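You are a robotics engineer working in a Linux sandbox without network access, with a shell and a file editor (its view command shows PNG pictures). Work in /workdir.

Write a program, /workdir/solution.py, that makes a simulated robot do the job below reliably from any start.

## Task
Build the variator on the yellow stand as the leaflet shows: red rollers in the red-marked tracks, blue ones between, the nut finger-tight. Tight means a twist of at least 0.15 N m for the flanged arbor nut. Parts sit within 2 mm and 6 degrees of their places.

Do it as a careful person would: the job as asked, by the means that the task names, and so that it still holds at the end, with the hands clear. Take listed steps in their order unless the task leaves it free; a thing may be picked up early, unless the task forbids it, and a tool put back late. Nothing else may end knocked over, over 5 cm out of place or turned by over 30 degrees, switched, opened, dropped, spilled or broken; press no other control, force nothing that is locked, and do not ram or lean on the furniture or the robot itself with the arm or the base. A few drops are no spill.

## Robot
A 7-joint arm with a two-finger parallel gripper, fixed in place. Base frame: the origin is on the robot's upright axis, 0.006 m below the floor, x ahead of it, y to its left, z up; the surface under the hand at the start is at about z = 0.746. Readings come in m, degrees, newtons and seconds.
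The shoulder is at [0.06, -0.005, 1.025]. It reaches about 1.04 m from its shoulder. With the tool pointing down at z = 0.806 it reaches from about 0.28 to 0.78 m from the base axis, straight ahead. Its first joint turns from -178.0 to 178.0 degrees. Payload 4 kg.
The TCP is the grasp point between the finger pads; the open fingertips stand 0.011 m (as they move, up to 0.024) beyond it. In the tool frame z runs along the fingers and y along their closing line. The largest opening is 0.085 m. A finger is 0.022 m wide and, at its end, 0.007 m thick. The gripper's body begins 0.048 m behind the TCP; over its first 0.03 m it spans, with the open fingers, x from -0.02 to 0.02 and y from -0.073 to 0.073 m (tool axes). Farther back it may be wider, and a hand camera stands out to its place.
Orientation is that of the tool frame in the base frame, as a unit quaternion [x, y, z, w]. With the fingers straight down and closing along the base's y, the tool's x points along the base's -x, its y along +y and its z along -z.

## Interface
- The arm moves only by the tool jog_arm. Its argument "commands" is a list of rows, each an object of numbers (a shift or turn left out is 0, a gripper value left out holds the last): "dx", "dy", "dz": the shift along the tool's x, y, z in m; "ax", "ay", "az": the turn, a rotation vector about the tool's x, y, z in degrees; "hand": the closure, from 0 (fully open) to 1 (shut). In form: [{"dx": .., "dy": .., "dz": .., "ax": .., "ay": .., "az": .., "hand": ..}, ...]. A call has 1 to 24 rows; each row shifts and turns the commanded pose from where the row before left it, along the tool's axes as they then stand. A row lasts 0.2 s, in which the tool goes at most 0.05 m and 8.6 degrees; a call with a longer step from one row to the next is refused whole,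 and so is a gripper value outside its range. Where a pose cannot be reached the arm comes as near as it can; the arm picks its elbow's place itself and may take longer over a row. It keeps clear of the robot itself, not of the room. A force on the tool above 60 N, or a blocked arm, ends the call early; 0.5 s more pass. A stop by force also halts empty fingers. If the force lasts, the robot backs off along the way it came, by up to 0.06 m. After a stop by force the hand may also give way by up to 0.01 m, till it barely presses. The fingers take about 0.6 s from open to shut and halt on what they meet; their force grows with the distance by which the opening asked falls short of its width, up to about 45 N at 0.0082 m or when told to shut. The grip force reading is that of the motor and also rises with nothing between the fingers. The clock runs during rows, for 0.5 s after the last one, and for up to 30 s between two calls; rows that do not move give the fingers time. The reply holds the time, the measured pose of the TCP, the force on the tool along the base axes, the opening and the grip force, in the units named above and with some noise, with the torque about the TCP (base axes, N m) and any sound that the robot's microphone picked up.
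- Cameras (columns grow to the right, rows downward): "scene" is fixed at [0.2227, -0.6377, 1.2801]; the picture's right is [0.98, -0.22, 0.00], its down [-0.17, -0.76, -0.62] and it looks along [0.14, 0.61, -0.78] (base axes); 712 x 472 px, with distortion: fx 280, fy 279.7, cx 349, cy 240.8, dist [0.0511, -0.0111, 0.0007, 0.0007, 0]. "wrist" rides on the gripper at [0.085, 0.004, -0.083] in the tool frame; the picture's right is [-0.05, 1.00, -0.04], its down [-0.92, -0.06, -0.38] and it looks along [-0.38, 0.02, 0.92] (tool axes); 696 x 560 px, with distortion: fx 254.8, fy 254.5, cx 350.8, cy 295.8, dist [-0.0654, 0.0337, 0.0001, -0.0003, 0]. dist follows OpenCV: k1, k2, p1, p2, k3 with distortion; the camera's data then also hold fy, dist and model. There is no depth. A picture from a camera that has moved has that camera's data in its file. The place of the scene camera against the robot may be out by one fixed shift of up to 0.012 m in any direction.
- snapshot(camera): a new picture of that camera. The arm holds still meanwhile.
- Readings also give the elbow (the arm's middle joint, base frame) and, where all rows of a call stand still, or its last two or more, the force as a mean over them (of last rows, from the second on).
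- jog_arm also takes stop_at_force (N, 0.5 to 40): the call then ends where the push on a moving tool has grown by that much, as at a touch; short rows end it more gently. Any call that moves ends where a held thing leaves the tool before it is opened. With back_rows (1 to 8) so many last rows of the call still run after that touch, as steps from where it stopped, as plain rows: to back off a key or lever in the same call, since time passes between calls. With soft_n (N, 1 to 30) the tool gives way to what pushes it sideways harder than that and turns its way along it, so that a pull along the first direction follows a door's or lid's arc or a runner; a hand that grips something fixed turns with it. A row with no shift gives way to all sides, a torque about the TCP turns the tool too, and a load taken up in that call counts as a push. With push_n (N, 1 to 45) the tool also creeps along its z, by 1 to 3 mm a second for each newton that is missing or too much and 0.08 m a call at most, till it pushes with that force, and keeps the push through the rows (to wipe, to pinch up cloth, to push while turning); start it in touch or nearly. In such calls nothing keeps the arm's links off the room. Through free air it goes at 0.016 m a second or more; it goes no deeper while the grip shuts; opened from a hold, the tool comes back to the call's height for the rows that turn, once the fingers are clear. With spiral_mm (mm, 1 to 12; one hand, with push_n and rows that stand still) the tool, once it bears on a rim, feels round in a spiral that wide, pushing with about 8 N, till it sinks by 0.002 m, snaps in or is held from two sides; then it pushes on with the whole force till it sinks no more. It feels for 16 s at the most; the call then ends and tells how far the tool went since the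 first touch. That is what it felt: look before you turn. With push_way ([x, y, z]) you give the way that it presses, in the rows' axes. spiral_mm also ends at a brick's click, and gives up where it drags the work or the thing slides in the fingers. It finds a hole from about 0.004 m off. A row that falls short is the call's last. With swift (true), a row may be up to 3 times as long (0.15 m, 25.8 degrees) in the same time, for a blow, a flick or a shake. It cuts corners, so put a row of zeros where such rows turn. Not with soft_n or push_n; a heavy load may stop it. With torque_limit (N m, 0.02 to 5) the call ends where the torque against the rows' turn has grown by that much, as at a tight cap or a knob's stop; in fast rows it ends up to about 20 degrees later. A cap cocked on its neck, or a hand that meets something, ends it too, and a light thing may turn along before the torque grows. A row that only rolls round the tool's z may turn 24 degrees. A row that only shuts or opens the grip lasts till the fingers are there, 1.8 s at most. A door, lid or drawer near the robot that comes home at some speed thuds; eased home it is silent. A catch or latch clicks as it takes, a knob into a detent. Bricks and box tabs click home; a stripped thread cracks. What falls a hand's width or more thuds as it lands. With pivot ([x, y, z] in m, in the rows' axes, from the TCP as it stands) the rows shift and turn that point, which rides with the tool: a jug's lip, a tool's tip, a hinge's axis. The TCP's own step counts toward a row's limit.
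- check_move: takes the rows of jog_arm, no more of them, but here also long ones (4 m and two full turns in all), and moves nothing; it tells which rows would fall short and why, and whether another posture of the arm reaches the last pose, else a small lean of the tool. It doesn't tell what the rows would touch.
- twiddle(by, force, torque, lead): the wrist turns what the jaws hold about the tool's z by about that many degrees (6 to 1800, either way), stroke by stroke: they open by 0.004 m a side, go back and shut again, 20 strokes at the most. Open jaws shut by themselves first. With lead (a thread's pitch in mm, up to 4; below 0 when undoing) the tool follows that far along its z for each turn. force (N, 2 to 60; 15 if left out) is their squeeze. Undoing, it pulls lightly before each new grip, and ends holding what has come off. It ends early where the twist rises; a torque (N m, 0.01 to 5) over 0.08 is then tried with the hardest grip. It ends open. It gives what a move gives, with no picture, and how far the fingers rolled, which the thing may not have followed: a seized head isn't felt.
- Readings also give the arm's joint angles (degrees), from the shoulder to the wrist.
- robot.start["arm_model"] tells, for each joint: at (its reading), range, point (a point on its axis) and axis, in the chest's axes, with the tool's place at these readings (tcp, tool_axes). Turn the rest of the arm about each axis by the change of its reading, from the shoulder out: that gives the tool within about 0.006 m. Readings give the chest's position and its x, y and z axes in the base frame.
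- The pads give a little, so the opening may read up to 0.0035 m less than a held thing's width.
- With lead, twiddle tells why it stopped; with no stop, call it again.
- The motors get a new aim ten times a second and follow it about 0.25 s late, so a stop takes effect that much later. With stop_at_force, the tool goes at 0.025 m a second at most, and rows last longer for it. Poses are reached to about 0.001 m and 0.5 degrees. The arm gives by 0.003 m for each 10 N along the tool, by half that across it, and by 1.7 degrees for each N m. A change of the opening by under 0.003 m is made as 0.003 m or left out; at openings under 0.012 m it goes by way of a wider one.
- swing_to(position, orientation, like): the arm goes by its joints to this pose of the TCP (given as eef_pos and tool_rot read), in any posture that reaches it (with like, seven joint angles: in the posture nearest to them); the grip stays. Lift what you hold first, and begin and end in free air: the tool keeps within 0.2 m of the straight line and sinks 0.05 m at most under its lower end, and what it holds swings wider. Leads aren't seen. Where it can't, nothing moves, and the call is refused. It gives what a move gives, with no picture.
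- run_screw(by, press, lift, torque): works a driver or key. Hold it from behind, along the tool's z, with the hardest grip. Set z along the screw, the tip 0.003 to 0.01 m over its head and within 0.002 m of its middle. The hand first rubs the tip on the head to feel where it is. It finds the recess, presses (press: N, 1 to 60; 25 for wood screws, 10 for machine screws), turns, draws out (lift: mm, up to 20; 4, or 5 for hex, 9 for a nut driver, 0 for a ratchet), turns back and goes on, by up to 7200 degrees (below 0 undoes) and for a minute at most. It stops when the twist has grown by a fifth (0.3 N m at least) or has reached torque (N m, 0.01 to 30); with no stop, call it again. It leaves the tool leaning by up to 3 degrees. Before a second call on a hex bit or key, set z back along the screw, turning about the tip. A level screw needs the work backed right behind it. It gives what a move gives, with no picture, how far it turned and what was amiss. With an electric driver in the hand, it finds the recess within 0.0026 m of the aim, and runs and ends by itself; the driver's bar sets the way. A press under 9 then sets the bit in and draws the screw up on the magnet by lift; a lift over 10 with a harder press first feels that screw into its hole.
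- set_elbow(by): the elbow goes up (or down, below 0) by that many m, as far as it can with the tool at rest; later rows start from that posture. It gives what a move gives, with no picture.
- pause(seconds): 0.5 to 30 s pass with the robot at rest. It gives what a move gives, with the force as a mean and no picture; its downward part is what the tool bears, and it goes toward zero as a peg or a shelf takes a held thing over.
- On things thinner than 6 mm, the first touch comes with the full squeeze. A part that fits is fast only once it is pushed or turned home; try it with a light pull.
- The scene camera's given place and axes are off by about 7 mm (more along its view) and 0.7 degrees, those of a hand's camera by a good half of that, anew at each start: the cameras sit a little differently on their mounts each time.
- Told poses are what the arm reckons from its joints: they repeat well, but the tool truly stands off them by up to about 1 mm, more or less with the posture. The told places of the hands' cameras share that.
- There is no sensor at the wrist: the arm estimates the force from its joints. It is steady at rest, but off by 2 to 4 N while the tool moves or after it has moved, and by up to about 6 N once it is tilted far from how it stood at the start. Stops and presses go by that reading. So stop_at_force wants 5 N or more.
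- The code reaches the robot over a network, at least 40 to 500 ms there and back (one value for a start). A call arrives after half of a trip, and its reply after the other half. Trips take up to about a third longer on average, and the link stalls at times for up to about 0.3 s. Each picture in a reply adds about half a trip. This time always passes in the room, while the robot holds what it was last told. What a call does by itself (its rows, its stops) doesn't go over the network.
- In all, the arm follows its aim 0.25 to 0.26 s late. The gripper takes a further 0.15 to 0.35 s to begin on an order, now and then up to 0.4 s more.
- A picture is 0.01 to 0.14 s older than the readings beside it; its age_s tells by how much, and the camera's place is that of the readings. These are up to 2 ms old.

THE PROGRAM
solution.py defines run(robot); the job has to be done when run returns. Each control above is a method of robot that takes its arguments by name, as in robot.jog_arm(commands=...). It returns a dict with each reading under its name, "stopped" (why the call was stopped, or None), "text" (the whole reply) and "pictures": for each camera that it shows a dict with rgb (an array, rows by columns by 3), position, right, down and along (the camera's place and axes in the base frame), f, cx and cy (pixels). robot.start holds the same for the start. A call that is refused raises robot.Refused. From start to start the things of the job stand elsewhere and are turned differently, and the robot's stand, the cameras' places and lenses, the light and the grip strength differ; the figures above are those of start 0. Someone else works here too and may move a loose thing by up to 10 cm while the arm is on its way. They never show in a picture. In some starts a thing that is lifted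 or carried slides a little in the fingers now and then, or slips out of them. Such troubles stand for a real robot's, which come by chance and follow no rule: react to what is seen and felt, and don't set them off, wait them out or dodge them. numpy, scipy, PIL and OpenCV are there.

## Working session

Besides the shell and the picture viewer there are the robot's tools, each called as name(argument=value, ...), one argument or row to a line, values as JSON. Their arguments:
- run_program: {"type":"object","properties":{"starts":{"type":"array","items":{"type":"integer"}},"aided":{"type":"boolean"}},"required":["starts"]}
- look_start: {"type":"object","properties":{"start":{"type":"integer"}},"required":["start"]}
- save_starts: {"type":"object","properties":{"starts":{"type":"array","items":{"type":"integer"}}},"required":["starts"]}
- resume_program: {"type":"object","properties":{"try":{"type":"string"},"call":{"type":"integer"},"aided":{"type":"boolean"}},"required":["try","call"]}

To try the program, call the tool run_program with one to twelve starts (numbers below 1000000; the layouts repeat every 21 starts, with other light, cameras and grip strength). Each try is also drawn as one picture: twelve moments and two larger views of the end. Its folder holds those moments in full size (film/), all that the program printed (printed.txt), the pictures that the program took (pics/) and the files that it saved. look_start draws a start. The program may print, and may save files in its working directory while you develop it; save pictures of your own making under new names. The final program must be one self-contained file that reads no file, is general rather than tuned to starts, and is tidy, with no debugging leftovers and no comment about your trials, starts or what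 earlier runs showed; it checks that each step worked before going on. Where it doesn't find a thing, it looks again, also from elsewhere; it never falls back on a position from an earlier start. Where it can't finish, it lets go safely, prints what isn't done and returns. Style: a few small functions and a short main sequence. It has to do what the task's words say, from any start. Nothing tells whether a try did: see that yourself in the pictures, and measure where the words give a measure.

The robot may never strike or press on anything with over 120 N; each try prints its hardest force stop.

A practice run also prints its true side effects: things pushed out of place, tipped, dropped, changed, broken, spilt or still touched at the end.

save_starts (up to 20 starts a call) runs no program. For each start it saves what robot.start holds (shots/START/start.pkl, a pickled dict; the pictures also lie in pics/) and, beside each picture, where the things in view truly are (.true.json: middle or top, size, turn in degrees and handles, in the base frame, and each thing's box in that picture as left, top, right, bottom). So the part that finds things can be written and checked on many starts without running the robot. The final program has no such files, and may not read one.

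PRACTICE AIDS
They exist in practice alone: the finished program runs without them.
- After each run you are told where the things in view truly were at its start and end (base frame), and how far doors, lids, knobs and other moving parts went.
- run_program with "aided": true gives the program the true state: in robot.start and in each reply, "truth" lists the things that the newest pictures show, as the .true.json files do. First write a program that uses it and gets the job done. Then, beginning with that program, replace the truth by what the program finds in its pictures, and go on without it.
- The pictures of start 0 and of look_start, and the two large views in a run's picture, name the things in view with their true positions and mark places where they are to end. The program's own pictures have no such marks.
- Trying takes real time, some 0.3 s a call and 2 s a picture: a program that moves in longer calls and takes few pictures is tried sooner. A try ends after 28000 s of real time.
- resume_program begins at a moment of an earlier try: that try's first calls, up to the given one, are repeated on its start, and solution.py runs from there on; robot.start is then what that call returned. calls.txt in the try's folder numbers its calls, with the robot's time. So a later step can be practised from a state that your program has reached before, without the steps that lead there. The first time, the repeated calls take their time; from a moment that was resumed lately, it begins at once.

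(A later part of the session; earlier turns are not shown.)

```bash
cd /workdir; sed -n 1,420p solution.py
```

```text
"""Builds the scooter variator on its stand, guided by the wrist camera and by touch.

Lengths are in mm and angles in degrees; a pose is a 4 x 4 matrix in the base frame.
"""
from collections import namedtuple
from contextlib import suppress
from functools import lru_cache
from itertools import islice, product

import cv2
import numpy as np
from numpy.linalg import inv
from scipy.spatial.transform import Rotation

X, Y, Z = np.eye(3)


class Trouble(Exception):
    """A step did not work."""


class NoWay(Trouble):
    """The arm cannot make a move."""


# ---------------------------------------------------------------- geometry

def shift(x=0.0, y=0.0, z=0.0):
    pose = np.eye(4)
    pose[:3, 3] = x, y, z
    return pose


def turn(vector):
    pose = np.eye(4)
    pose[:3, :3] = cv2.Rodrigues(np.radians(np.asarray(vector, float)))[0]
    return pose


def nudged(pose, by=(0, 0, 0), about=(0, 0, 0)):
    """The pose shifted, and turned about its own origin, along the base axes."""
    result = turn(about) @ pose
    result[:3, 3] = pose[:3, 3] + by
    return result


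def attitude(pose):
    return nudged(pose, -pose[:3, 3])


def carry(pose, points):
    return np.asarray(points, float) @ pose[:3, :3].T + pose[:3, 3]


def difference(goal, pose):
    """The shift and the turn, along the base axes, that lead from pose to goal."""
    rotation = Rotation.from_matrix(goal[:3, :3] @ pose[:3, :3].T)
    return goal[:3, 3] - pose[:3, 3], rotation.as_rotvec(degrees=True)


def length(vector):
    return np.linalg.norm(vector, axis=-1)


def unit(vector):
    return vector / np.maximum(length(vector), 1e-9)[..., None]


def heading(vector):
    return np.degrees(np.arctan2(vector[1], vector[0]))


def wrapped(angle, period=360):
    return (angle + period / 2) % period - period / 2


def slope(axis):
    """The angle between this axis and the upright."""
    return np.degrees(np.arccos(np.clip(axis[..., 2], -1, 1)))


def lattice(*axes):
    return np.stack(np.meshgrid(*axes, indexing="ij"), -1).astype(float)


def around(centre, radius, step, heights):
    """A grid of points about a place, at each of these heights."""
    span = np.arange(-(radius // step), radius // step + 1) * step
    return lattice(centre[0] + span, centre[1] + span, heights)


# ---------------------------------------------------------------- shapes

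Prism = namedtuple("Prism", "outline low high bore", defaults=[0])
Thing = namedtuple("Thing", "shape pose score", defaults=[0.0])


def circle(radius, corners=40):
    angles = np.arange(corners) * 2 * np.pi / corners
    return radius * np.c_[np.cos(angles), np.sin(angles)]


def box(x0, x1, y0, y1):
    return np.array([[x0, y0], [x1, y0], [x1, y1], [x0, y1]], float)


def spun(outline, angle):
    return outline @ turn(angle * Z)[:2, :2].T


def prism_edges(outline, low, high, spacing):
    """Points on a prism's edges: place, direction, and the normals of the two faces there."""
    corners = np.c_[outline, np.zeros(len(outline))]
    sides = np.roll(corners, -1, 0) - corners
    normals = np.cross(unit(sides), Z)

    def spread(extent):
        count = max(1, round(extent / spacing))
        return (np.arange(count) + 0.5) / count

    for corner, side, normal, before in zip(corners, sides, normals, np.roll(normals, 1, 0)):
        for share in spread(length(side)):
            yield corner + share * side + high * Z, unit(side), normal, Z
            yield corner + share * side + low * Z, unit(side), normal, -Z
        for share in spread(high - low) if high - low > spacing else ():
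            yield corner + (low + share * (high - low)) * Z, Z, normal, before


class Shape:
    """A solid made of upright prisms, with its origin in the middle of its foot.

    clarity is the share of its edges that stand out in a picture.
    """

    def __init__(self, prisms, size=1.0, clarity=0.8):
        self.size, self.clarity = size, clarity
        prisms = [Prism(*(size * np.asarray(value) for value in p)) for p in prisms]
        corners = np.array([(*xy, z) for p in prisms for xy in p.outline for z in p[1:3]])
        self.low, self.high = corners.min(0), corners.max(0)
        self.radius, self.height = length(corners[:, :2]).max(), self.high[2]
        self.cell = 0.4 if self.radius < 20 else 1.0
        self.origin = self.low - 2 * self.cell
        self.solid = np.zeros(((self.high - self.origin) / self.cell + 3).astype(int), bool)
        edges = []
        for prism in prisms:
            outlines = [prism.outline] + ([circle(prism.bore)[::-1]] if prism.bore else [])
            for outline in outlines:
                edges += prism_edges(outline, prism.low, prism.high, 4 * self.cell)
            self.fill(outlines, prism.low, prism.high)
        self.points, self.directions, self.left, self.right = self.without_seams(np.array(edges)).swapaxes(0, 1)
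        self.sharp = (self.left * self.right).sum(1) < 0.8
        inside = np.random.default_rng(0).choice(np.flatnonzero(self.solid == self.solid.max()), 40)
        self.body = np.transpose(np.unravel_index(inside, self.solid.shape)) * self.cell + self.origin

    def fill(self, outlines, low, high):
        layer = np.zeros(self.solid.shape[:2], np.uint8)
        cells = [(o - self.origin[:2])[:, ::-1] / self.cell for o in outlines]
        cv2.fillPoly(layer, [c.round().astype(np.int32) for c in cells], 1)
        core = cv2.erode(layer, np.ones((3, 3), np.uint8)) > 0
        first, last = np.round((np.array([low, high]) - self.origin[2]) / self.cell).astype(int)
        self.solid[:, :, first + 1:max(last, first + 2)] |= core[:, :, None]

    def without_seams(self, edges):
        """The edges other than those where one prism stands flush on another."""
        points, _, left, right = edges.swapaxes(0, 1)
        within, without = (self.contains(points + 2.5 * self.cell * (right + way * left)) for way in (-1, 1))
        return edges[without | ~within | (right[:, 2] == 0)]

    def resembles(self, rgb, distance):
        """How well each colour, seen from this distance, suits the shape, from 0 to 1."""
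        return np.ones(rgb.shape[:-1])

    def facing(self, eye):
        """For each edge point, whether the face on its left, and that on its right, is turned to the eye."""
        return [((eye - self.points) * normals).sum(1) > 0 for normals in (self.left, self.right)]

    def telling(self, edges, pose, eye):
        """The sets of these edges by which the shape may be recognised, the likeliest first."""
        return [edges]

    def contains(self, points):
        cells = np.round((points - self.origin) / self.cell).astype(int)
        cells = np.clip(cells, 0, np.array(self.solid.shape) - 1)
        return self.solid[cells[..., 0], cells[..., 1], cells[..., 2]]

    def hides(self, points, eye):
        """Whether the solid stands between each point and the eye."""
        rays = unit(eye - points) + 1e-9
        walls = (np.array([self.low, self.high])[:, None] - points) / rays
        enter, leave = np.maximum(walls.min(0).max(1), 0), walls.max(0).min(1)
        hidden = enter < leave
        steps = np.linspace(enter[hidden], leave[hidden], 60)[..., None]
        hidden[hidden] = self.contains(points[hidden] + steps * rays[hidden]).any(0)
        return hidden


def in_sight(points, eye, things):
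    """For each point, whether none of these things hides it from the eye."""
    shown = np.ones(len(points), bool)
    for thing in things:
        back = inv(thing.pose)
        shown[shown] = ~thing.shape.hides(carry(back, points[shown]), carry(back, eye))
    return shown


def fingertip(opening):
    """How far the fingertips stand beyond the TCP at this opening."""
    return np.sqrt(57.5 ** 2 - (opening / 2 - 5.6) ** 2) - 32.8


@lru_cache
def hand(opening):
    """The room that the gripper takes up, in the tool frame."""
    tip, inner = fingertip(opening), opening / 2
    finger = [(box(-13, 13, inner - 1.5, inner + 9), tip - 39, tip + 1.5),
              (box(-10, 10, inner + 2, inner + 17), tip - 36, tip - 8),
              (box(-22, 22, min(inner - 2, 14), inner + 34), tip - 66, tip - 36)]
    return Shape([Prism(spun(outline, angle), low, high)
                  for outline, low, high in finger for angle in (0, 180)]
                 + [Prism(box(-22, 22, -75, 75), -90, 2 - PALM)])


PALM = 48
WRIST = [Prism(circle(45), -150, -78), Prism(circle(68), -230, -150), Prism(box(40, 112, -42, 42), -170, -62)]
STAND = [Prism(box(-70, 70, -65, 65), 0, 12), Prism(circle(16), 12, 29.5),
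         Prism(circle(6.5), 30, 106.5), Prism(circle(5.85), 106.5, 121.5)]
FINNED = [Prism(circle(56, 80), 7.5, 9.7), Prism(circle(15), 20.5, 29, 6.8)]
SHIM = [Prism(circle(16), 0, 1.2, 7.6)]
BOSS = [Prism(circle(11.8), 0, 38.5, 7.4)]
POSTS = [Prism(spun(box(43, 51, -2.4, 2.4), angle), 33, 39.2) for angle in (0, 120, 240)]
MOVABLE = [Prism(circle(17.5), 8, 36.3, 13.6), Prism(circle(13.6), 0, 36.3, 12.3),
           Prism(circle(56, 60), 11.4, 13.4, 15.5), Prism(circle(51.3, 60), 13.4, 24, 48.3),
           *(post._replace(low=14) for post in POSTS),
           *(Prism(spun(box(17, 47, y, y + 2.2), angle), 11, 20.3)
             for angle in range(30, 360, 60) for y in (-9.8, 7.6))]
ROLLER = [Prism(circle(8.8), 0, 14, 5.5)]
NOTCHED = np.vstack([box(39.3, 51.6, -6.4, 6.4)[[1, 0, 3, 2]], circle(52, 72)[2:23]])
RAMP = [Prism(np.vstack([spun(NOTCHED, angle) for angle in (0, 120, 240)]), 0, 2.8),
        Prism(circle(21), 2.8, 12.8, 7.4)]
GUIDE = [Prism(np.array([[-5.7, -w], [5.7, -w], [5.7, -2.8], [-2.6, -2.8],
                         [-2.6, 2.8], [5.7, 2.8], [5.7, w], [-5.7, w]]), low, high)
         for w, low, high in ((6, 0, 4), (8, 4, 14))]
COLLAR = [Prism(circle(12.7), 0, 11.8, 7.5)]
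WASHER = [Prism(circle(14), 0, 2, 6.6)]
NUT = [Prism(circle(12.2), 0, 1.8, 6.1), Prism(circle(10.9, 6), 1.8, 12.8, 6.1)]


# ---------------------------------------------------------------- pictures

def camera_pose(picture):
    pose = shift(*np.multiply(picture["position"], 1000))
    axes = np.array([picture["right"], picture["down"], picture["along"]]).T
    pose[:3, :3] = Rotation.from_matrix(axes).as_matrix()
    return pose


def sample(image, pixels):
    """The image's values at these pixels, zero outside it."""
    flat = np.asarray(pixels, np.float32).reshape(-1, 2)
    rows = np.resize(flat, (len(flat) // 256 + 1, 256, 2))
    values = cv2.remap(image, rows, None, cv2.INTER_LINEAR).reshape(-1, *image.shape[2:])
    return np.float32(values[:len(flat)]).reshape(np.shape(pixels)[:-1] + image.shape[2:])


class View:
    """A picture with its camera's pose, its edges, the known things that block it and its white balance."""

    def __init__(self, picture, pose, blockers=(), gains=1):
        self.picture, self.pose, self.blockers, self.gains = picture, pose, list(blockers), gains
        self.focal = np.array([picture["f"], picture.get("fy", picture["f"])])
        self.centre = np.array([picture["cx"], picture["cy"]])
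        self.distortion = picture.get("dist", np.zeros(5))
        self.rgb = np.ascontiguousarray(picture["rgb"], np.uint8)
        soft = cv2.GaussianBlur(16 * np.sqrt(self.rgb.astype(np.float32) + 4), (0, 0), 0.7)
        dx, dy = cv2.Scharr(soft, -1, 1, 0), cv2.Scharr(soft, -1, 0, 1)
        xx, yy, xy = (dx * dx).sum(2), (dy * dy).sum(2), (dx * dy).sum(2)
        self.dx, self.dy = dx.astype(np.int16), dy.astype(np.int16)
        self.grain = float(3 * np.sqrt(np.quantile(xx + yy, 0.3)) + 64)
        self.slant = np.dstack([xx - yy, 2 * xy]) / (xx + yy + self.grain ** 2)[..., None]

    def pixels(self, points):
        local = (points - self.pose[:3, 3]) @ self.pose[:3, :3]
        flat = local[..., :2] / np.maximum(local[..., 2:], 1)
        k1, k2, p1, p2, k3 = self.distortion
        r2 = np.minimum((flat ** 2).sum(-1, keepdims=True), 4)
        bent = flat * (1 + r2 * (k1 + r2 * (k2 + r2 * k3)) + 2 * flat @ [[p2], [p1]])
        return (bent + r2 * [p2, p1]) * self.focal + self.centre

    def distance(self, point):
        return length(point - self.pose[:3, 3])

    def colours(self, points, offsets=0):
        return self.gains * sample(self.rgb, self.pixels(points) + offsets)

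    def shows(self, points, owner=None):
        """Whether each point is in the picture, and behind no blocker other than its owner."""
        pixels, eye = self.pixels(points), self.pose[:3, 3]
        shown = ((pixels > 3) & (pixels < np.array(self.rgb.shape[1::-1]) - 4)).all(-1)
        shown &= unit(points - eye) @ self.pose[:3, 2] > 0.55
        shown[shown] = in_sight(points[shown], eye, [thing for thing in self.blockers if thing.shape is not owner])
        return shown

    def visible_edges(self, thing):
        """The numbers of the thing's edge points that this view should show."""
        shape, eye = thing.shape, carry(inv(thing.pose), self.pose[:3, 3])
        left, right = shape.facing(eye)
        edges = np.flatnonzero(np.where(shape.sharp, left | right, left != right))
        edges = edges[self.shows(carry(thing.pose, shape.points[edges]), shape)]
        just_outside = shape.points + (shape.left + shape.right) * shape.cell / 4
        return edges[~shape.hides(just_outside[edges], eye)]

    def telling_edges(self, thing):
        return thing.shape.telling(self.visible_edges(thing), thing.pose, self.pose[:3, 3])

    def trace(self, thing, edges):
        """The pixels of these edge points, and the edges' normals in the picture."""
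        points = thing.shape.points[edges]
        ends = np.array([points, points + thing.shape.directions[edges] / 10])
        pixels, ahead = self.pixels(carry(thing.pose, ends))
        return pixels, unit(ahead - pixels)[:, ::-1] * [1, -1]

    def support(self, pixels, normals):
        """How many of these edge points the picture bears out; edges that all run one way count little."""
        slants = np.c_[normals ** 2 @ [1, -1], 2 * normals.prod(1)]
        votes = (sample(self.slant, pixels) * slants).sum(-1)
        return votes.sum(-1) - 1.4 * length(votes @ (slants - slants.sum(0) / max(len(slants), 1)))

    def snap_to_edges(self, pixels, normals, reach):
        """The nearby edge along each normal, and how clear it is."""
        steps = np.arange(-2 * reach - 1, 2 * reach + 1.1, 0.5)
        line = pixels[:, None] + steps[:, None] * normals[:, None]
        nx, ny = normals.T[..., None, None]
        change = length(sample(self.dx, line) * nx + sample(self.dy, line) * ny)
        before, here, after = change[:, :-4], change[:, 2:-2], change[:, 4:]
        peaks = (here >= change[:, 1:-3]) & (here > change[:, 3:-1])
        merit = peaks * np.sqrt(here) * np.exp(-0.5 * (steps[2:-2] / reach) ** 2)
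        best = np.arange(len(pixels)), merit.argmax(1)
        bend = np.maximum(2 * here - before - after, 1e-3)[best]
        offset = steps[2:-2][best[1]] + np.clip((after - before)[best] / bend / 2, -0.5, 0.5)
        clarity = peaks[best] * here[best] ** 2 / (here[best] ** 2 + self.grain ** 2)
        return pixels + offset[:, None] * normals, clarity


def fit(scene, spread, reaches=(3, 2, 1.5, 1, 1)):
    """The numbers for which scene(numbers), a list of (view, thing), lies on the pictures' edges.

    spread tells how far from zero each number may be expected to lie.
    """
    numbers, spread = np.zeros(len(spread)), np.asarray(spread, float)
    for reach in reaches:
        matches = []
        for view, thing in scene(numbers * spread):
            edges = view.visible_edges(thing)
            pixels, normals = view.trace(thing, edges)
            matches.append((edges, normals, *view.snap_to_edges(pixels, normals, reach)))

        def misses(trial):
            return np.concatenate([
                ((view.pixels(carry(thing.pose, thing.shape.points[edges])) - found) * normals).sum(1)
                for (view, thing), (edges, normals, found, _) in zip(scene(trial * spread), matches)])

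        clarity = np.concatenate([match[3] for match in matches])
        miss, prior = misses(numbers), np.eye(len(numbers))
        slopes = np.array([(misses(numbers + 0.01 * row) - miss) / 0.01 for row in prior])
        step = np.zeros_like(numbers)
        for _ in range(5):
            weighted = slopes * clarity / (1 + ((miss + step @ slopes) / (0.5 * reach)) ** 2)
            step = -np.linalg.solve(weighted @ slopes.T + prior, weighted @ miss + numbers)
        numbers = numbers + step
    return numbers * spread


def nearest(views, point):
    """The few views that show the point best."""
    showing = [view for view in views if view.shows(point[None])[0]]
    return sorted(showing or views, key=lambda view: view.distance(point))[:4]


def likeness(thing, views):
    """How well the pictures show the thing's edges and colour where they belong; about 1 is usual."""
    def tally(view):
        tallies = [(view.support(*view.trace(thing, edges)), len(edges)) for edges in view.telling_edges(thing)]
        return max(tallies, key=lambda pair: pair[0] / (pair[1] + 5))

    shape, body = thing.shape, carry(thing.pose, thing.shape.body)
    support, count = np.sum([tally(view) for view in views], 0)
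    colours = np.concatenate([view.colours(body[view.shows(body, shape)]) for view in views])
    distance = min(view.distance(body[0]) for view in views)
    return support / (count + 10) / shape.clarity * shape.resembles(colours.sum(0) / max(len(colours), 1), distance)


def refined(thing, views, spread=(3, 3, 3, 5, 5, 10), axes=np.eye(4)):
    """The thing fitted to the pictures; spread is its freedom along and about these axes."""
    def moved(numbers):
        by, about = numbers.reshape(2, 3) @ axes[:3, :3].T
        return Thing(thing.shape, nudged(thing.pose, by, about))

    result = moved(fit(lambda numbers: [(view, moved(numbers)) for view in views], spread))
    return result._replace(score=likeness(result, views))


def search(shape, views, spots, attitudes):
    """A quick likeness of the shape for each attitude at each of these spots, which lie close together."""
    centre = spots.mean(0)
    things = [Thing(shape, shift(*centre) @ attitude) for attitude in attitudes]
    views = [(v, (v.pixels(spots) - v.pixels(centre))[:, None]) for v in nearest(views, centre)]
    body = carry(things[0].pose, shape.body[:12])
    colours = np.median([view.colours(body, offsets).mean(1) for view, offsets in views], 0)
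    suits = shape.resembles(colours, views[0][0].distance(centre))
    votes, counts = np.zeros((len(things), len(spots))), np.full((len(things), 1), 30)
    likely = suits > 0.5
    for row, thing in enumerate(things if likely.any() else ()):
        for view, offsets in views:
            edges = view.telling_edges(thing)[0]
            pixels, normals = view.trace(thing, edges[::len(edges) // 70 + 1])
            votes[row, likely] += view.support(pixels + offsets[likely], normals)
            counts[row] += len(pixels)
    return votes / counts * suits
```

```bash
cd /workdir; sed -n 420,900p solution.py
```

```text
def candidates(shape, views, spots, attitudes, count=1):
    """The likeliest poses of the shape among these spots and attitudes, the best first."""
    spots = spots.reshape(-1, 3)
    scores, rows = np.zeros(len(spots)), np.zeros(len(spots), int)
    patches = (spots[:, :2] - spots[:, :2].min(0)) // 60 @ [1, 1000]
    for patch in np.unique(patches):
        here = np.flatnonzero(patches == patch)
        table = search(shape, views, spots[here], attitudes)
        scores[here], rows[here] = table.max(0), table.argmax(0)
    for _ in range(count):
        top = scores.argmax()
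        yield Thing(shape, shift(*spots[top]) @ attitudes[rows[top]], scores[top])
        scores[length(spots[:, :2] - spots[top, :2]) < shape.radius] = -1


# ---------------------------------------------------------------- the arm

def downward(yaw):
    """The tool pointing down, with its camera on the side of this heading."""
    return turn(yaw * Z) @ turn(180 * X)


class Arm:
    """The robot's controls in poses and mm.

    aim is the commanded pose, pose the measured one, and load the width of what is held.
    """

    def __init__(self, robot):
        self.robot, self.load = robot, 0
        model = robot.start["arm_model"]
        base, shoulder, _, elbow, _, wrist, _ = np.multiply(model["point"], 1000)
        self.shoulder = np.multiply(robot.start["chest position"], 1000) + [*base[:2], shoulder[2]]
        self.links = length(np.diff([shoulder, elbow, wrist, np.multiply(model["tcp"], 1000)], axis=0))
        self.read(robot.start)

    def read(self, reply):
        self.pose = self.aim = shift(*np.multiply(reply["eef_pos"], 1000))
        self.pose[:3, :3] = Rotation.from_quat(reply["tool_rot"]).as_matrix()
        self.opening = reply["opening"] * 1000

    def call(self, control, **arguments):
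        """Use a control; tells why it stopped early, if it did."""
        try:
            reply = getattr(self.robot, control)(**arguments)
        except self.robot.Refused as refusal:
            raise NoWay(f"the robot refused a move ({refusal})") from refusal
        self.read(reply)
        if self.opening < self.load - 3:
            self.load = 0
            raise Trouble("it slipped out of the fingers")
        return reply["stopped"]

    def outward(self, point):
        return unit((point - self.shoulder) * [1, 1, 0])

    def posture(self, pose):
        """The joint angles for this pose with the elbow up, or None if it is out of reach."""
        upper, fore, last = self.links
        wrist = carry(pose, -last * Z) - self.shoulder
        bend = (wrist @ wrist - upper ** 2 - fore ** 2) / (2 * upper * fore)
        if not -0.8 < bend < 0.96:
            return None
        elbow = np.arccos(bend)
        lift = (np.arctan2(length(wrist[:2]), wrist[2])
                - np.arctan2(fore * np.sin(elbow), upper + fore * bend))
        lift, elbow = np.degrees([lift, elbow])
        forearm = turn(heading(wrist) * Z) @ turn((lift + elbow) * Y)
        roll, pitch, spin = Rotation.from_matrix((forearm.T @ pose)[:3, :3]).as_euler("ZYZ", True)
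        return [heading(wrist), lift, 0, elbow, -roll, pitch, wrapped(180 - spin)]

    def reaches(self, pose):
        joints = self.posture(pose)
        return joints is not None and joints[5] < 112 and abs(joints[6]) < 165

    def drawn_in(self, pose):
        """The pose, brought as much nearer to the robot as its reach requires."""
        options = (nudged(pose, -way * self.outward(pose[:3, 3])) for way in range(0, 200, 5))
        return next(filter(self.posture, options), pose)

    def effort(self, pose):
        """How far the tool is from pointing down, with its camera turned away from the robot."""
        twist = wrapped(heading(pose[:3, 0]) - heading(pose[:3, 3] - self.shoulder))
        return slope(-pose[:3, 2]) + abs(twist) / 20

    def swing(self, goal):
        """Go through free air by the joints."""
        joints = self.posture(goal)
        if joints is None:
            raise NoWay("a place is out of reach")
        if self.call("swing_to", position=(goal[:3, 3] / 1000).tolist(),
                     orientation=Rotation.from_matrix(goal[:3, :3]).as_quat().tolist(),
                     like=np.clip(joints, -170, 170).tolist()):
            raise Trouble("the arm was stopped on its way")

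    def travel(self, goal):
        """Swing there or, where the robot finds no way, go past a plain posture, if need be in straight lines."""
        with suppress(NoWay):
            return self.swing(goal)
        out = self.outward((self.pose[:3, 3] + goal[:3, 3]) / 2)
        x, y, _ = self.shoulder + 480 * out
        for stop in (shift(x, y, max(self.pose[2, 3], goal[2, 3])) @ downward(heading(out)), goal):
            try:
                self.swing(stop)
            except NoWay:
                self.move(stop)

    def jog(self, goal, speed, **options):
        """Go in a straight line; tells why the arm stopped, if it did."""
        by, about = difference(goal, self.aim)
        count = int(max(length(by) / (0.2 * speed), length(about) / 8)) + 1
        rows = []
        for share in np.arange(count) / count:
            step = np.array([by / 1000, about]) @ nudged(self.aim, about=share * about)[:3, :3] / count
            rows.append(dict(zip(("dx", "dy", "dz", "ax", "ay", "az"), step.ravel().tolist())))
        for first in range(0, count, 24):
            stopped = self.call("jog_arm", commands=rows[first:first + 24], **options)
            if stopped:
                return stopped
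        self.aim = goal

    def move(self, goal, speed=150):
        """Go in a straight line through free air, where the measured pose corrects the aim."""
        if self.jog(goal, speed):
            raise Trouble("the arm was stopped on its way")
        by, about = difference(self.pose, goal)
        share = 0.3 if length(by) < 1.5 and length(about) < 1 else 1
        self.aim = nudged(goal, share * by, share * about)

    def feel(self, goal, speed=10):
        """Go gently until something is touched; tells how far above the goal that was."""
        self.jog(goal, speed, stop_at_force=7)
        return self.pose[2, 3] - goal[2, 3]

    def grip(self, opening):
        """Drive the fingers to this opening, or against what lies between them."""
        aim, self.load = self.aim, 0
        self.call("jog_arm", commands=[{"hand": float(np.clip(1 - opening / 85, 0, 1))}])
        self.aim = aim


# ---------------------------------------------------------------- the wrist camera

FINGER_STRIPS = [Prism(box(10.9, 11, y, y + 5.2), -26.3, 7.5) for y in (43.9, -49.1)]
TABLE_HEIGHTS = np.arange(722, 772, 8)


class Eye:
    """The wrist camera. told is its place on the tool as given, mount as calibrated."""

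    def __init__(self, arm):
        self.arm, self.gains = arm, 1
        self.told = self.mount = inv(arm.pose) @ camera_pose(self.picture())

    def picture(self, camera="wrist"):
        return self.arm.robot.snapshot(camera=camera)["pictures"][camera]

    def look(self, blockers=()):
        """A new view, which also holds the tool's pose at that moment."""
        picture = self.picture()
        tool = camera_pose(picture) @ inv(self.told)
        blockers = [Thing(hand(round(self.arm.opening)), tool), *blockers]
        view = View(picture, tool @ self.mount, blockers, self.gains)
        view.tool = tool
        return view

    def look_at(self, target, distance, yaw=0, tilt=0):
        """A view of the target; yaw and tilt count from the way out from the robot."""
        out = self.arm.outward(target)
        for angle in range(tilt, 70, 3):
            pose = turn(angle * np.cross(out, Z)) @ downward(heading(out) + yaw)
            pose[:3, 3] = target - carry(pose, self.mount[:3, 3] + distance * unit(Z - 0.25 * X))
            if self.arm.posture(pose):
                break
        self.arm.travel(self.arm.drawn_in(pose))
        return self.look()

    def tour(self, centre):
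        """Views of the table on both sides of this place."""
        out, stops = self.arm.outward(centre), [(130, 60), (370, 40), (360, -140), (130, -130)]
        return [self.look_at(centre + left * np.cross(Z, out) + ahead * out, 320, tilt=12)
                for left, ahead in stops + [(-left, ahead) for left, ahead in stops[::-1]]]

    def calibrate(self, stand, views, reaches, fingers=0):
        """Fit the camera's mount, with the stand's pose and size, to views from all round.

        The open fingers, which every picture shows, count as much as so many views.
        """
        mount = self.mount
        mean = View(dict(views[0].picture, rgb=sum(v.rgb / len(views) for v in views)), mount)
        strips = [(mean, Thing(Shape(FINGER_STRIPS), np.eye(4)))] * fingers

        def scene(numbers):
            mean.pose = self.mount = nudged(mount, numbers[:3], numbers[3:6])
            for view in views:
                view.pose = view.tool @ self.mount
            pose = nudged(stand.pose, numbers[6:9], numbers[9] * Z)
            pose[:3, :3] *= 1 + numbers[10]
            return [(view, Thing(stand.shape, pose)) for view in views] + strips

        spread = [5, 5, 5, 0.5, 0.5, 0.5, 5, 5, 8, 3, 0.04]
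        pose = scene(fit(scene, spread, reaches))[0][1].pose
        shape = Shape(STAND, stand.shape.size * pose[2, 2])
        pose[:3, :3] /= pose[2, 2]
        return Thing(shape, pose, likeness(Thing(shape, pose), views))

    def balance_white(self, views):
        """Take out the colour cast, by the grey flanks of the open fingers."""
        flanks = lattice([10], [-47, 47], range(-24, 6, 2)).reshape(-1, 3)
        self.gains = 110 / np.mean([view.colours(carry(view.tool, flanks)) for view in views], (0, 1))
        for view in views:
            view.gains = self.gains


def yellow_patch(views):
    """The middle of the most stand-like yellow patch at the table's height."""
    grid = around((0, 0), 900, 4, [TABLE_HEIGHTS.mean() + 11])[:, :, 0]
    scores = []
    for view in views:
        rgb = view.colours(grid)
        yellow = (np.minimum(rgb[..., 0], 1.4 * rgb[..., 1]) - rgb[..., 2]) / (rgb.max(2) + 40)
        scores.append(cv2.blur(yellow, (31, 31)) - 0.7 * cv2.blur(yellow, (61, 61)))
    return grid.reshape(-1, 3)[np.max(scores, 0).argmax()]


def survey(eye):
    """The stand, and views of the table round it; calibrates the camera on the way."""
    arm, scene = eye.arm, eye.picture("scene")
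    clues = [View(scene, camera_pose(scene)), eye.look()]
    for distance in (270, 300, 330):
        views = [eye.look_at(yellow_patch(clues), distance + 70)]
        centre = yellow_patch(views)
        views += [eye.look_at(centre, distance, yaw) for yaw in (-120, 120, 0)]
        out = arm.outward(centre)
        attitudes = [turn((heading(out) - angle) * Z) for angle in range(0, 180, 3)]
        stand, = candidates(Shape(STAND, 0.96), views[:1], around(centre, 20, 2, TABLE_HEIGHTS), attitudes)
        stand.pose[2, 3] = TABLE_HEIGHTS.mean()
        stand = eye.calibrate(stand, views, (14, 12, 10, 8, 6, 5, 4, 3, 2))
        if stand.score > 0.75:
            views += eye.tour(centre)
            stand = eye.calibrate(stand, views, (6, 5, 4, 3, 2, 1.5))
            stand = eye.calibrate(stand, views, (3, 2, 1.5, 1, 1), fingers=10)
            eye.balance_white(views)
            return stand, views
        eye.mount = eye.told
        clues = [eye.look_at(carry(turn(angle * Z), [550, 0, centre[2]]), 450) for angle in (30, -15, -60)]
    raise Trouble("the yellow stand is not to be seen")


# ---------------------------------------------------------------- the parts

# The fingers close to this width along the axis, on the point at this height. Their tips reach
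# past it by depth, and no corner of them may sink further under it than room.
Hold = namedtuple("Hold", "width axis height depth room")

# A part looks the same when spun by its period. rests are the turns that lay it on a face, the
# usual one first. It ends at the height seat over the table. The hand takes it to proud above
# that, leaning by slant at the most.
Kind = namedtuple("Kind", "name count prisms colour clarity period rests seat holds proud slant",
                  defaults=[0, 33])
ROUND, UPRIGHT, LEANING, LYING, OVERTURNED = 5, 0 * Y, 35 * Y, 90 * Y, 180 * Y
THREAD, PITCH = 7.7, 1.25

KINDS = [
    Kind("finned face", 1, FINNED, (180, 181, 181), 0.77, ROUND, [UPRIGHT, LEANING], 23.3,
         [Hold(30.4, Y, 26, 4, 4.7)]),
    Kind("shim", 1, SHIM, (190, 172, 105), 0.8, ROUND, [UPRIGHT, LEANING], 52.3,
         [Hold(32, Y, 0.6, 4.6, 6.5)], proud=5),
    Kind("boss", 1, BOSS, (140, 135, 126), 0.56, ROUND, [UPRIGHT, LYING], 53.5,
         [Hold(24, Y, 28, 8, 10), Hold(39, Z, 19.5, 6, 10)]),
    Kind("movable face", 1, MOVABLE, (126, 123, 118), 0.63, 120, [UPRIGHT, LEANING], 53.5,
         [Hold(34.6, Y, 31, 7, 9)]),
    *(Kind(name, 3, ROLLER, colour, 0.58, ROUND, [LYING, UPRIGHT], 71.3,
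           [Hold(14, Z, 7, 1.5, 7), Hold(17.6, Y, 7, 3, 5.5)], proud=5, slant=8)
      for name, colour in (("red roller", (172, 63, 53)), ("blue roller", (66, 96, 166)))),
    Kind("ramp plate", 1, RAMP, (88, 91, 97), 0.6, 120, [UPRIGHT, LEANING], 82.5,
         [Hold(42, Y, 8.5, 4, 4.7)]),
    Kind("slide guide", 3, GUIDE, (182, 178, 159), 0.68, 360,
         [UPRIGHT, LYING, -LYING, 90 * X, -90 * X, OVERTURNED], 80.9,
         [Hold(16, Y, 10, 3.3, 5), Hold(11.4, X, 10, 3.3, 5), Hold(14, Z, 7, 3, 5)]),
    Kind("collar", 1, COLLAR, (80, 79, 81), 0.62, ROUND, [UPRIGHT, LEANING, LYING], 95.3,
         [Hold(26, Y, 8, 4, 6), Hold(12, Z, 6, 4, 10)]),
    Kind("washer", 1, WASHER, (190, 189, 189), 0.83, ROUND, [UPRIGHT, LEANING], 107.3,
         [Hold(28, Y, 1, 4.5, 7)], proud=2),
    Kind("nut", 1, NUT, (158, 134, 71), 0.54, 60, [UPRIGHT, LEANING, 102 * X, OVERTURNED], 109.3 + THREAD,
         [Hold(19, Y, 8, 4, 5.3), Hold(24.4, X, 1, 3, 10)], slant=20),
]


def tone(rgb):
    """A colour's redness and blueness, and the logarithm of its brightness."""
    bright = np.max(rgb, -1, keepdims=True) + 15
    return np.concatenate([np.dot(rgb, [[1, 0], [-1, -1], [0, 1]]) / bright, np.log(bright)], -1)


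class Part(Shape):
    """A kind of part, in the size that it has here."""

    def __init__(self, kind, size):
        super().__init__(kind.prisms, size, kind.clarity)
        self.kind = kind
        self.spins = np.array([turn(angle * Z) for angle in range(0, 360, kind.period)])

    def resembles(self, rgb, distance):
        """From close by, where metal may glare or mirror the hand, colour counts less."""
        usual = tone(self.kind.colour)
        slack = [0.1 + 0.2 * length(usual[:2])] * 2 + [0.5]
        return np.clip(2 - np.abs((tone(rgb) - usual) / slack).max(-1), 0.7 * (distance < 200), 1)

    def telling(self, edges, pose, eye):
        """Of a guide, the lit upper face stands out from wood or, if its sides are lit too, its silhouette."""
        if self.kind.prisms is not GUIDE:
            return [edges]
        up, eye = pose[2, :3], carry(inv(pose), eye)
        up = unit(up * (np.abs(up) == np.abs(up).max()))
        upper = (np.maximum(self.left @ up, self.right @ up) > 0.6) & ((self.points - self.height / 2 * Z) @ up > 0)
        rim = edges[np.not_equal(*self.facing(eye))[edges]]
        silhouette = rim[~self.hides(self.points[rim], 2 * self.points[rim] - eye)]
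        return [edges[upper[edges]], silhouette] if up @ unit(eye) > 0.55 else [silhouette]

    def resting(self, rest, yaws):
        """Its poses on a level surface, with its middle over the origin."""
        pose = turn(rest) @ shift(z=-self.height / 2)
        pose[2, 3] -= carry(pose, self.points)[:, 2].min()
        return [turn(yaw * Z) @ pose for yaw in yaws]

    def aspects(self, rest, step):
        """Those of its resting poses that look clearly different."""
        span = 360 if self.kind.period == 360 or length(rest) % 180 else step
        return self.resting(rest, range(0, span, step))


# ---------------------------------------------------------------- finding things

FAINT, CREDIBLE, CERTAIN = 0.36, 0.5, 0.66
LEVEL, LOOSE = (3, 3, 3, 0.1, 0.1, 10), (3, 3, 3, 15, 15, 10)


def middle(thing):
    return carry(thing.pose, thing.shape.height / 2 * Z)


def outline(thing):
    return carry(thing.pose, thing.shape.points)


def is_large(shape):
    return shape.radius > 40


def best(things):
    return max(things, key=lambda thing: thing.score)


def best_spin(thing, views, angles, *freedom):
    """The thing refined from the likeliest of these spins about its axis."""
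    options = [Thing(thing.shape, thing.pose @ turn(angle * Z)) for angle in angles]
    options.sort(key=lambda option: -likeness(option, views))
    return best(refined(option, views, *freedom) for option in options[:3])


def leaning(thing, views):
    """The thing fitted to the pictures, free to lean."""
    return refined(refined(thing, views, LOOSE), views, LOOSE)


def pinpoint(thing, views, rests):
    """The pose of a part that lies about there, in one of these rests."""
    part, options = thing.shape, []
    views = nearest(views, middle(thing))
    spots = around(middle(thing), 6, 1, outline(thing)[:, 2].min() + np.arange(-9, 10, 3))
    guesses = [next(candidates(part, views, spots, part.aspects(rest, 15))) for rest in rests]
    for guess, rest in zip([*guesses, thing], [*rests, LEANING]):
        found = refined(guess, views, LEVEL)
        free = leaning(found, views)
        found, spread = (free, LOOSE) if free.score > found.score + 0.08 else (found, LEVEL)
        if part.kind.period in (60, 120):
            found = best_spin(found, views, range(0, part.kind.period, 5), spread)
        options.append(found._replace(score=found.score * (0.9 if rest is LEANING else 1)))
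    return best(options)


def find_leaflet(views, foot, out):
    """The pose of the leaflet's lower edge, which is looked for behind the stand's foot."""
    edge, span = Shape([Prism(box(-210, 210, 0, 3), 0, 2)]), np.arange(-150, 150)[:, None]
    attitudes = [turn((heading(out) - 90 + angle) * Z) for angle in np.arange(-30, 30, 0.5)]
    line, = candidates(edge, views, foot + (230 + span) * out, attitudes)
    line, = candidates(edge, views, carry(line.pose, 1.5 * span * X), [turn(heading(line.pose[:, 0]) * Z)])
    return line.pose


# ---------------------------------------------------------------- planning

# A way to take a thing; held is that thing with its pose in the tool frame.
Grasp = namedtuple("Grasp", "thing tool held width shallow usual")

# A way to lay a part down: in this rest, into which it falls when let go this far short of it.
Laying = namedtuple("Laying", "cost rest short")
BUILD_IN, VERY_EDGE = Laying(0, None, 0), 7


def bites(hold, flat):
    """The fingers' tilts, each with how far they then stand aside of the hold and reach past it.

    A thin part that lies flat can only be pinched with their corners. In a tight place their
    very edges may serve.
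    """
    if flat:
        return [(tilt, 9.1, 2.9) for tilt in (-20, 20)]
    tilts = np.r_[-30:31:5, 45]
    sin, cos = np.abs(np.sin(np.radians(tilts))) + 1e-6, np.cos(np.radians(tilts))
    asides = np.clip(11 - (hold.room - hold.depth * cos) / sin, 0, 6.5)
    depths = np.minimum(hold.depth, (hold.room - (11 - asides) * sin) / cos)
    return [*zip(tilts, asides, depths), *((tilt, VERY_EDGE, hold.depth) for tilt in (-15, -3, 3, 15))]


def grasps(thing, table):
    """All ways to take the part, with the fingers closing nearly level; a lying tube by either end."""
    part, axis, poses = thing.shape, thing.pose[:3, 2], [thing.pose]
    flat = part.height < 3 and axis[2] > 0.99 and thing.pose[2, 3] < table + 13
    right_way_up = abs(slope(axis) - length(part.kind.rests[0])) < 50
    if len(part.kind.prisms) == 1 and not right_way_up:
        poses.append(thing.pose @ shift(z=part.height) @ turn(180 * X))
    for hold, pose in product(part.kind.holds, poses):
        width, centre = hold.width * part.size, carry(pose, hold.height * part.size * Z)
        lines = part.spins[:, :3, :3] @ hold.axis
        lines = np.unique(np.vstack([lines, -lines]).round(6), axis=0) @ pose[:3, :3].T
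        for line in lines[np.abs(lines[:, 2]) < min(np.abs(lines[:, 2]).min() + 0.15, 0.55)]:
            side = unit(np.cross(axis if axis[2] > 0.7 else Z, line))
            straight = shift(*centre)
            straight[:3, :3] = np.c_[side, line, np.cross(side, line)]
            for tilt, aside, depth in bites(hold, flat):
                tool = straight @ turn(tilt * Y) @ shift(np.sign(tilt) * aside, 0, depth - fingertip(width))
                usual = right_way_up and hold is part.kind.holds[0] and aside != VERY_EDGE
                yield Grasp(thing, tool, Thing(part, inv(tool) @ pose), width, flat, usual)


def layings(kind):
    """The ways to lay such a part down, those that bring it nearest to its usual rest first."""
    return sorted((Laying(50 + 2 * abs(length(rest) - length(kind.rests[0])) + short ** 2 / 15, rest, short)
                   for rest in kind.rests if rest is not LEANING for short in (0, -15, 15, -27, 27)),
                  key=lambda laying: laying.cost)


def overlap(thing, clouds):
    """How many of the points in these clouds lie inside the thing."""
    return sum(thing.shape.contains(carry(inv(thing.pose), points)).sum() for points in clouds)


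def sits_in(thing, seat):
    """Whether the thing lies in this seat, as nearly as a picture can tell."""
    by = middle(thing) - middle(Thing(thing.shape, seat))
    return length(by[:2]) < 5 and by[2] < 2.2 and thing.pose[:3, 2] @ seat[:3, 2] > 0.98


class Bench:
    """What is known to be on the table, and which moves that leaves room for."""

    def __init__(self, eye):
        self.arm, self.wrist = eye.arm, Shape(WRIST)
        stand, self.views = survey(eye)
        self.foot, self.size = stand.pose[:3, 3], stand.shape.size
        self.leaflet = find_leaflet(self.views, self.foot, self.arm.outward(self.foot))
        self.parts = [Part(kind, self.size) for kind in KINDS]
        self.built, self.loose, self.bumps, self.blanks = [stand], [], [], []
        self.face = self.red_track = None
        for part in sorted(self.parts, key=lambda part: -part.radius - part.height):
            self.note(self.look_for(part, self.views, self.foot, 560), CREDIBLE)

    def things(self):
        return self.built + self.loose

    def missing(self, part):
        return sum(thing.shape is part for thing in self.things()) < part.kind.count

    def spots(self, centre, radius):
        """Where a part may lie about this place: on the table, a board, a peg or a large thing."""
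        table = self.foot[2]
        layers = [around(centre, radius, 2, table + np.array([0, 9, 18]))]
        layers += [around(middle(thing), 60, 2, np.arange(table + 27, outline(thing)[:, 2].max(), 9))
```

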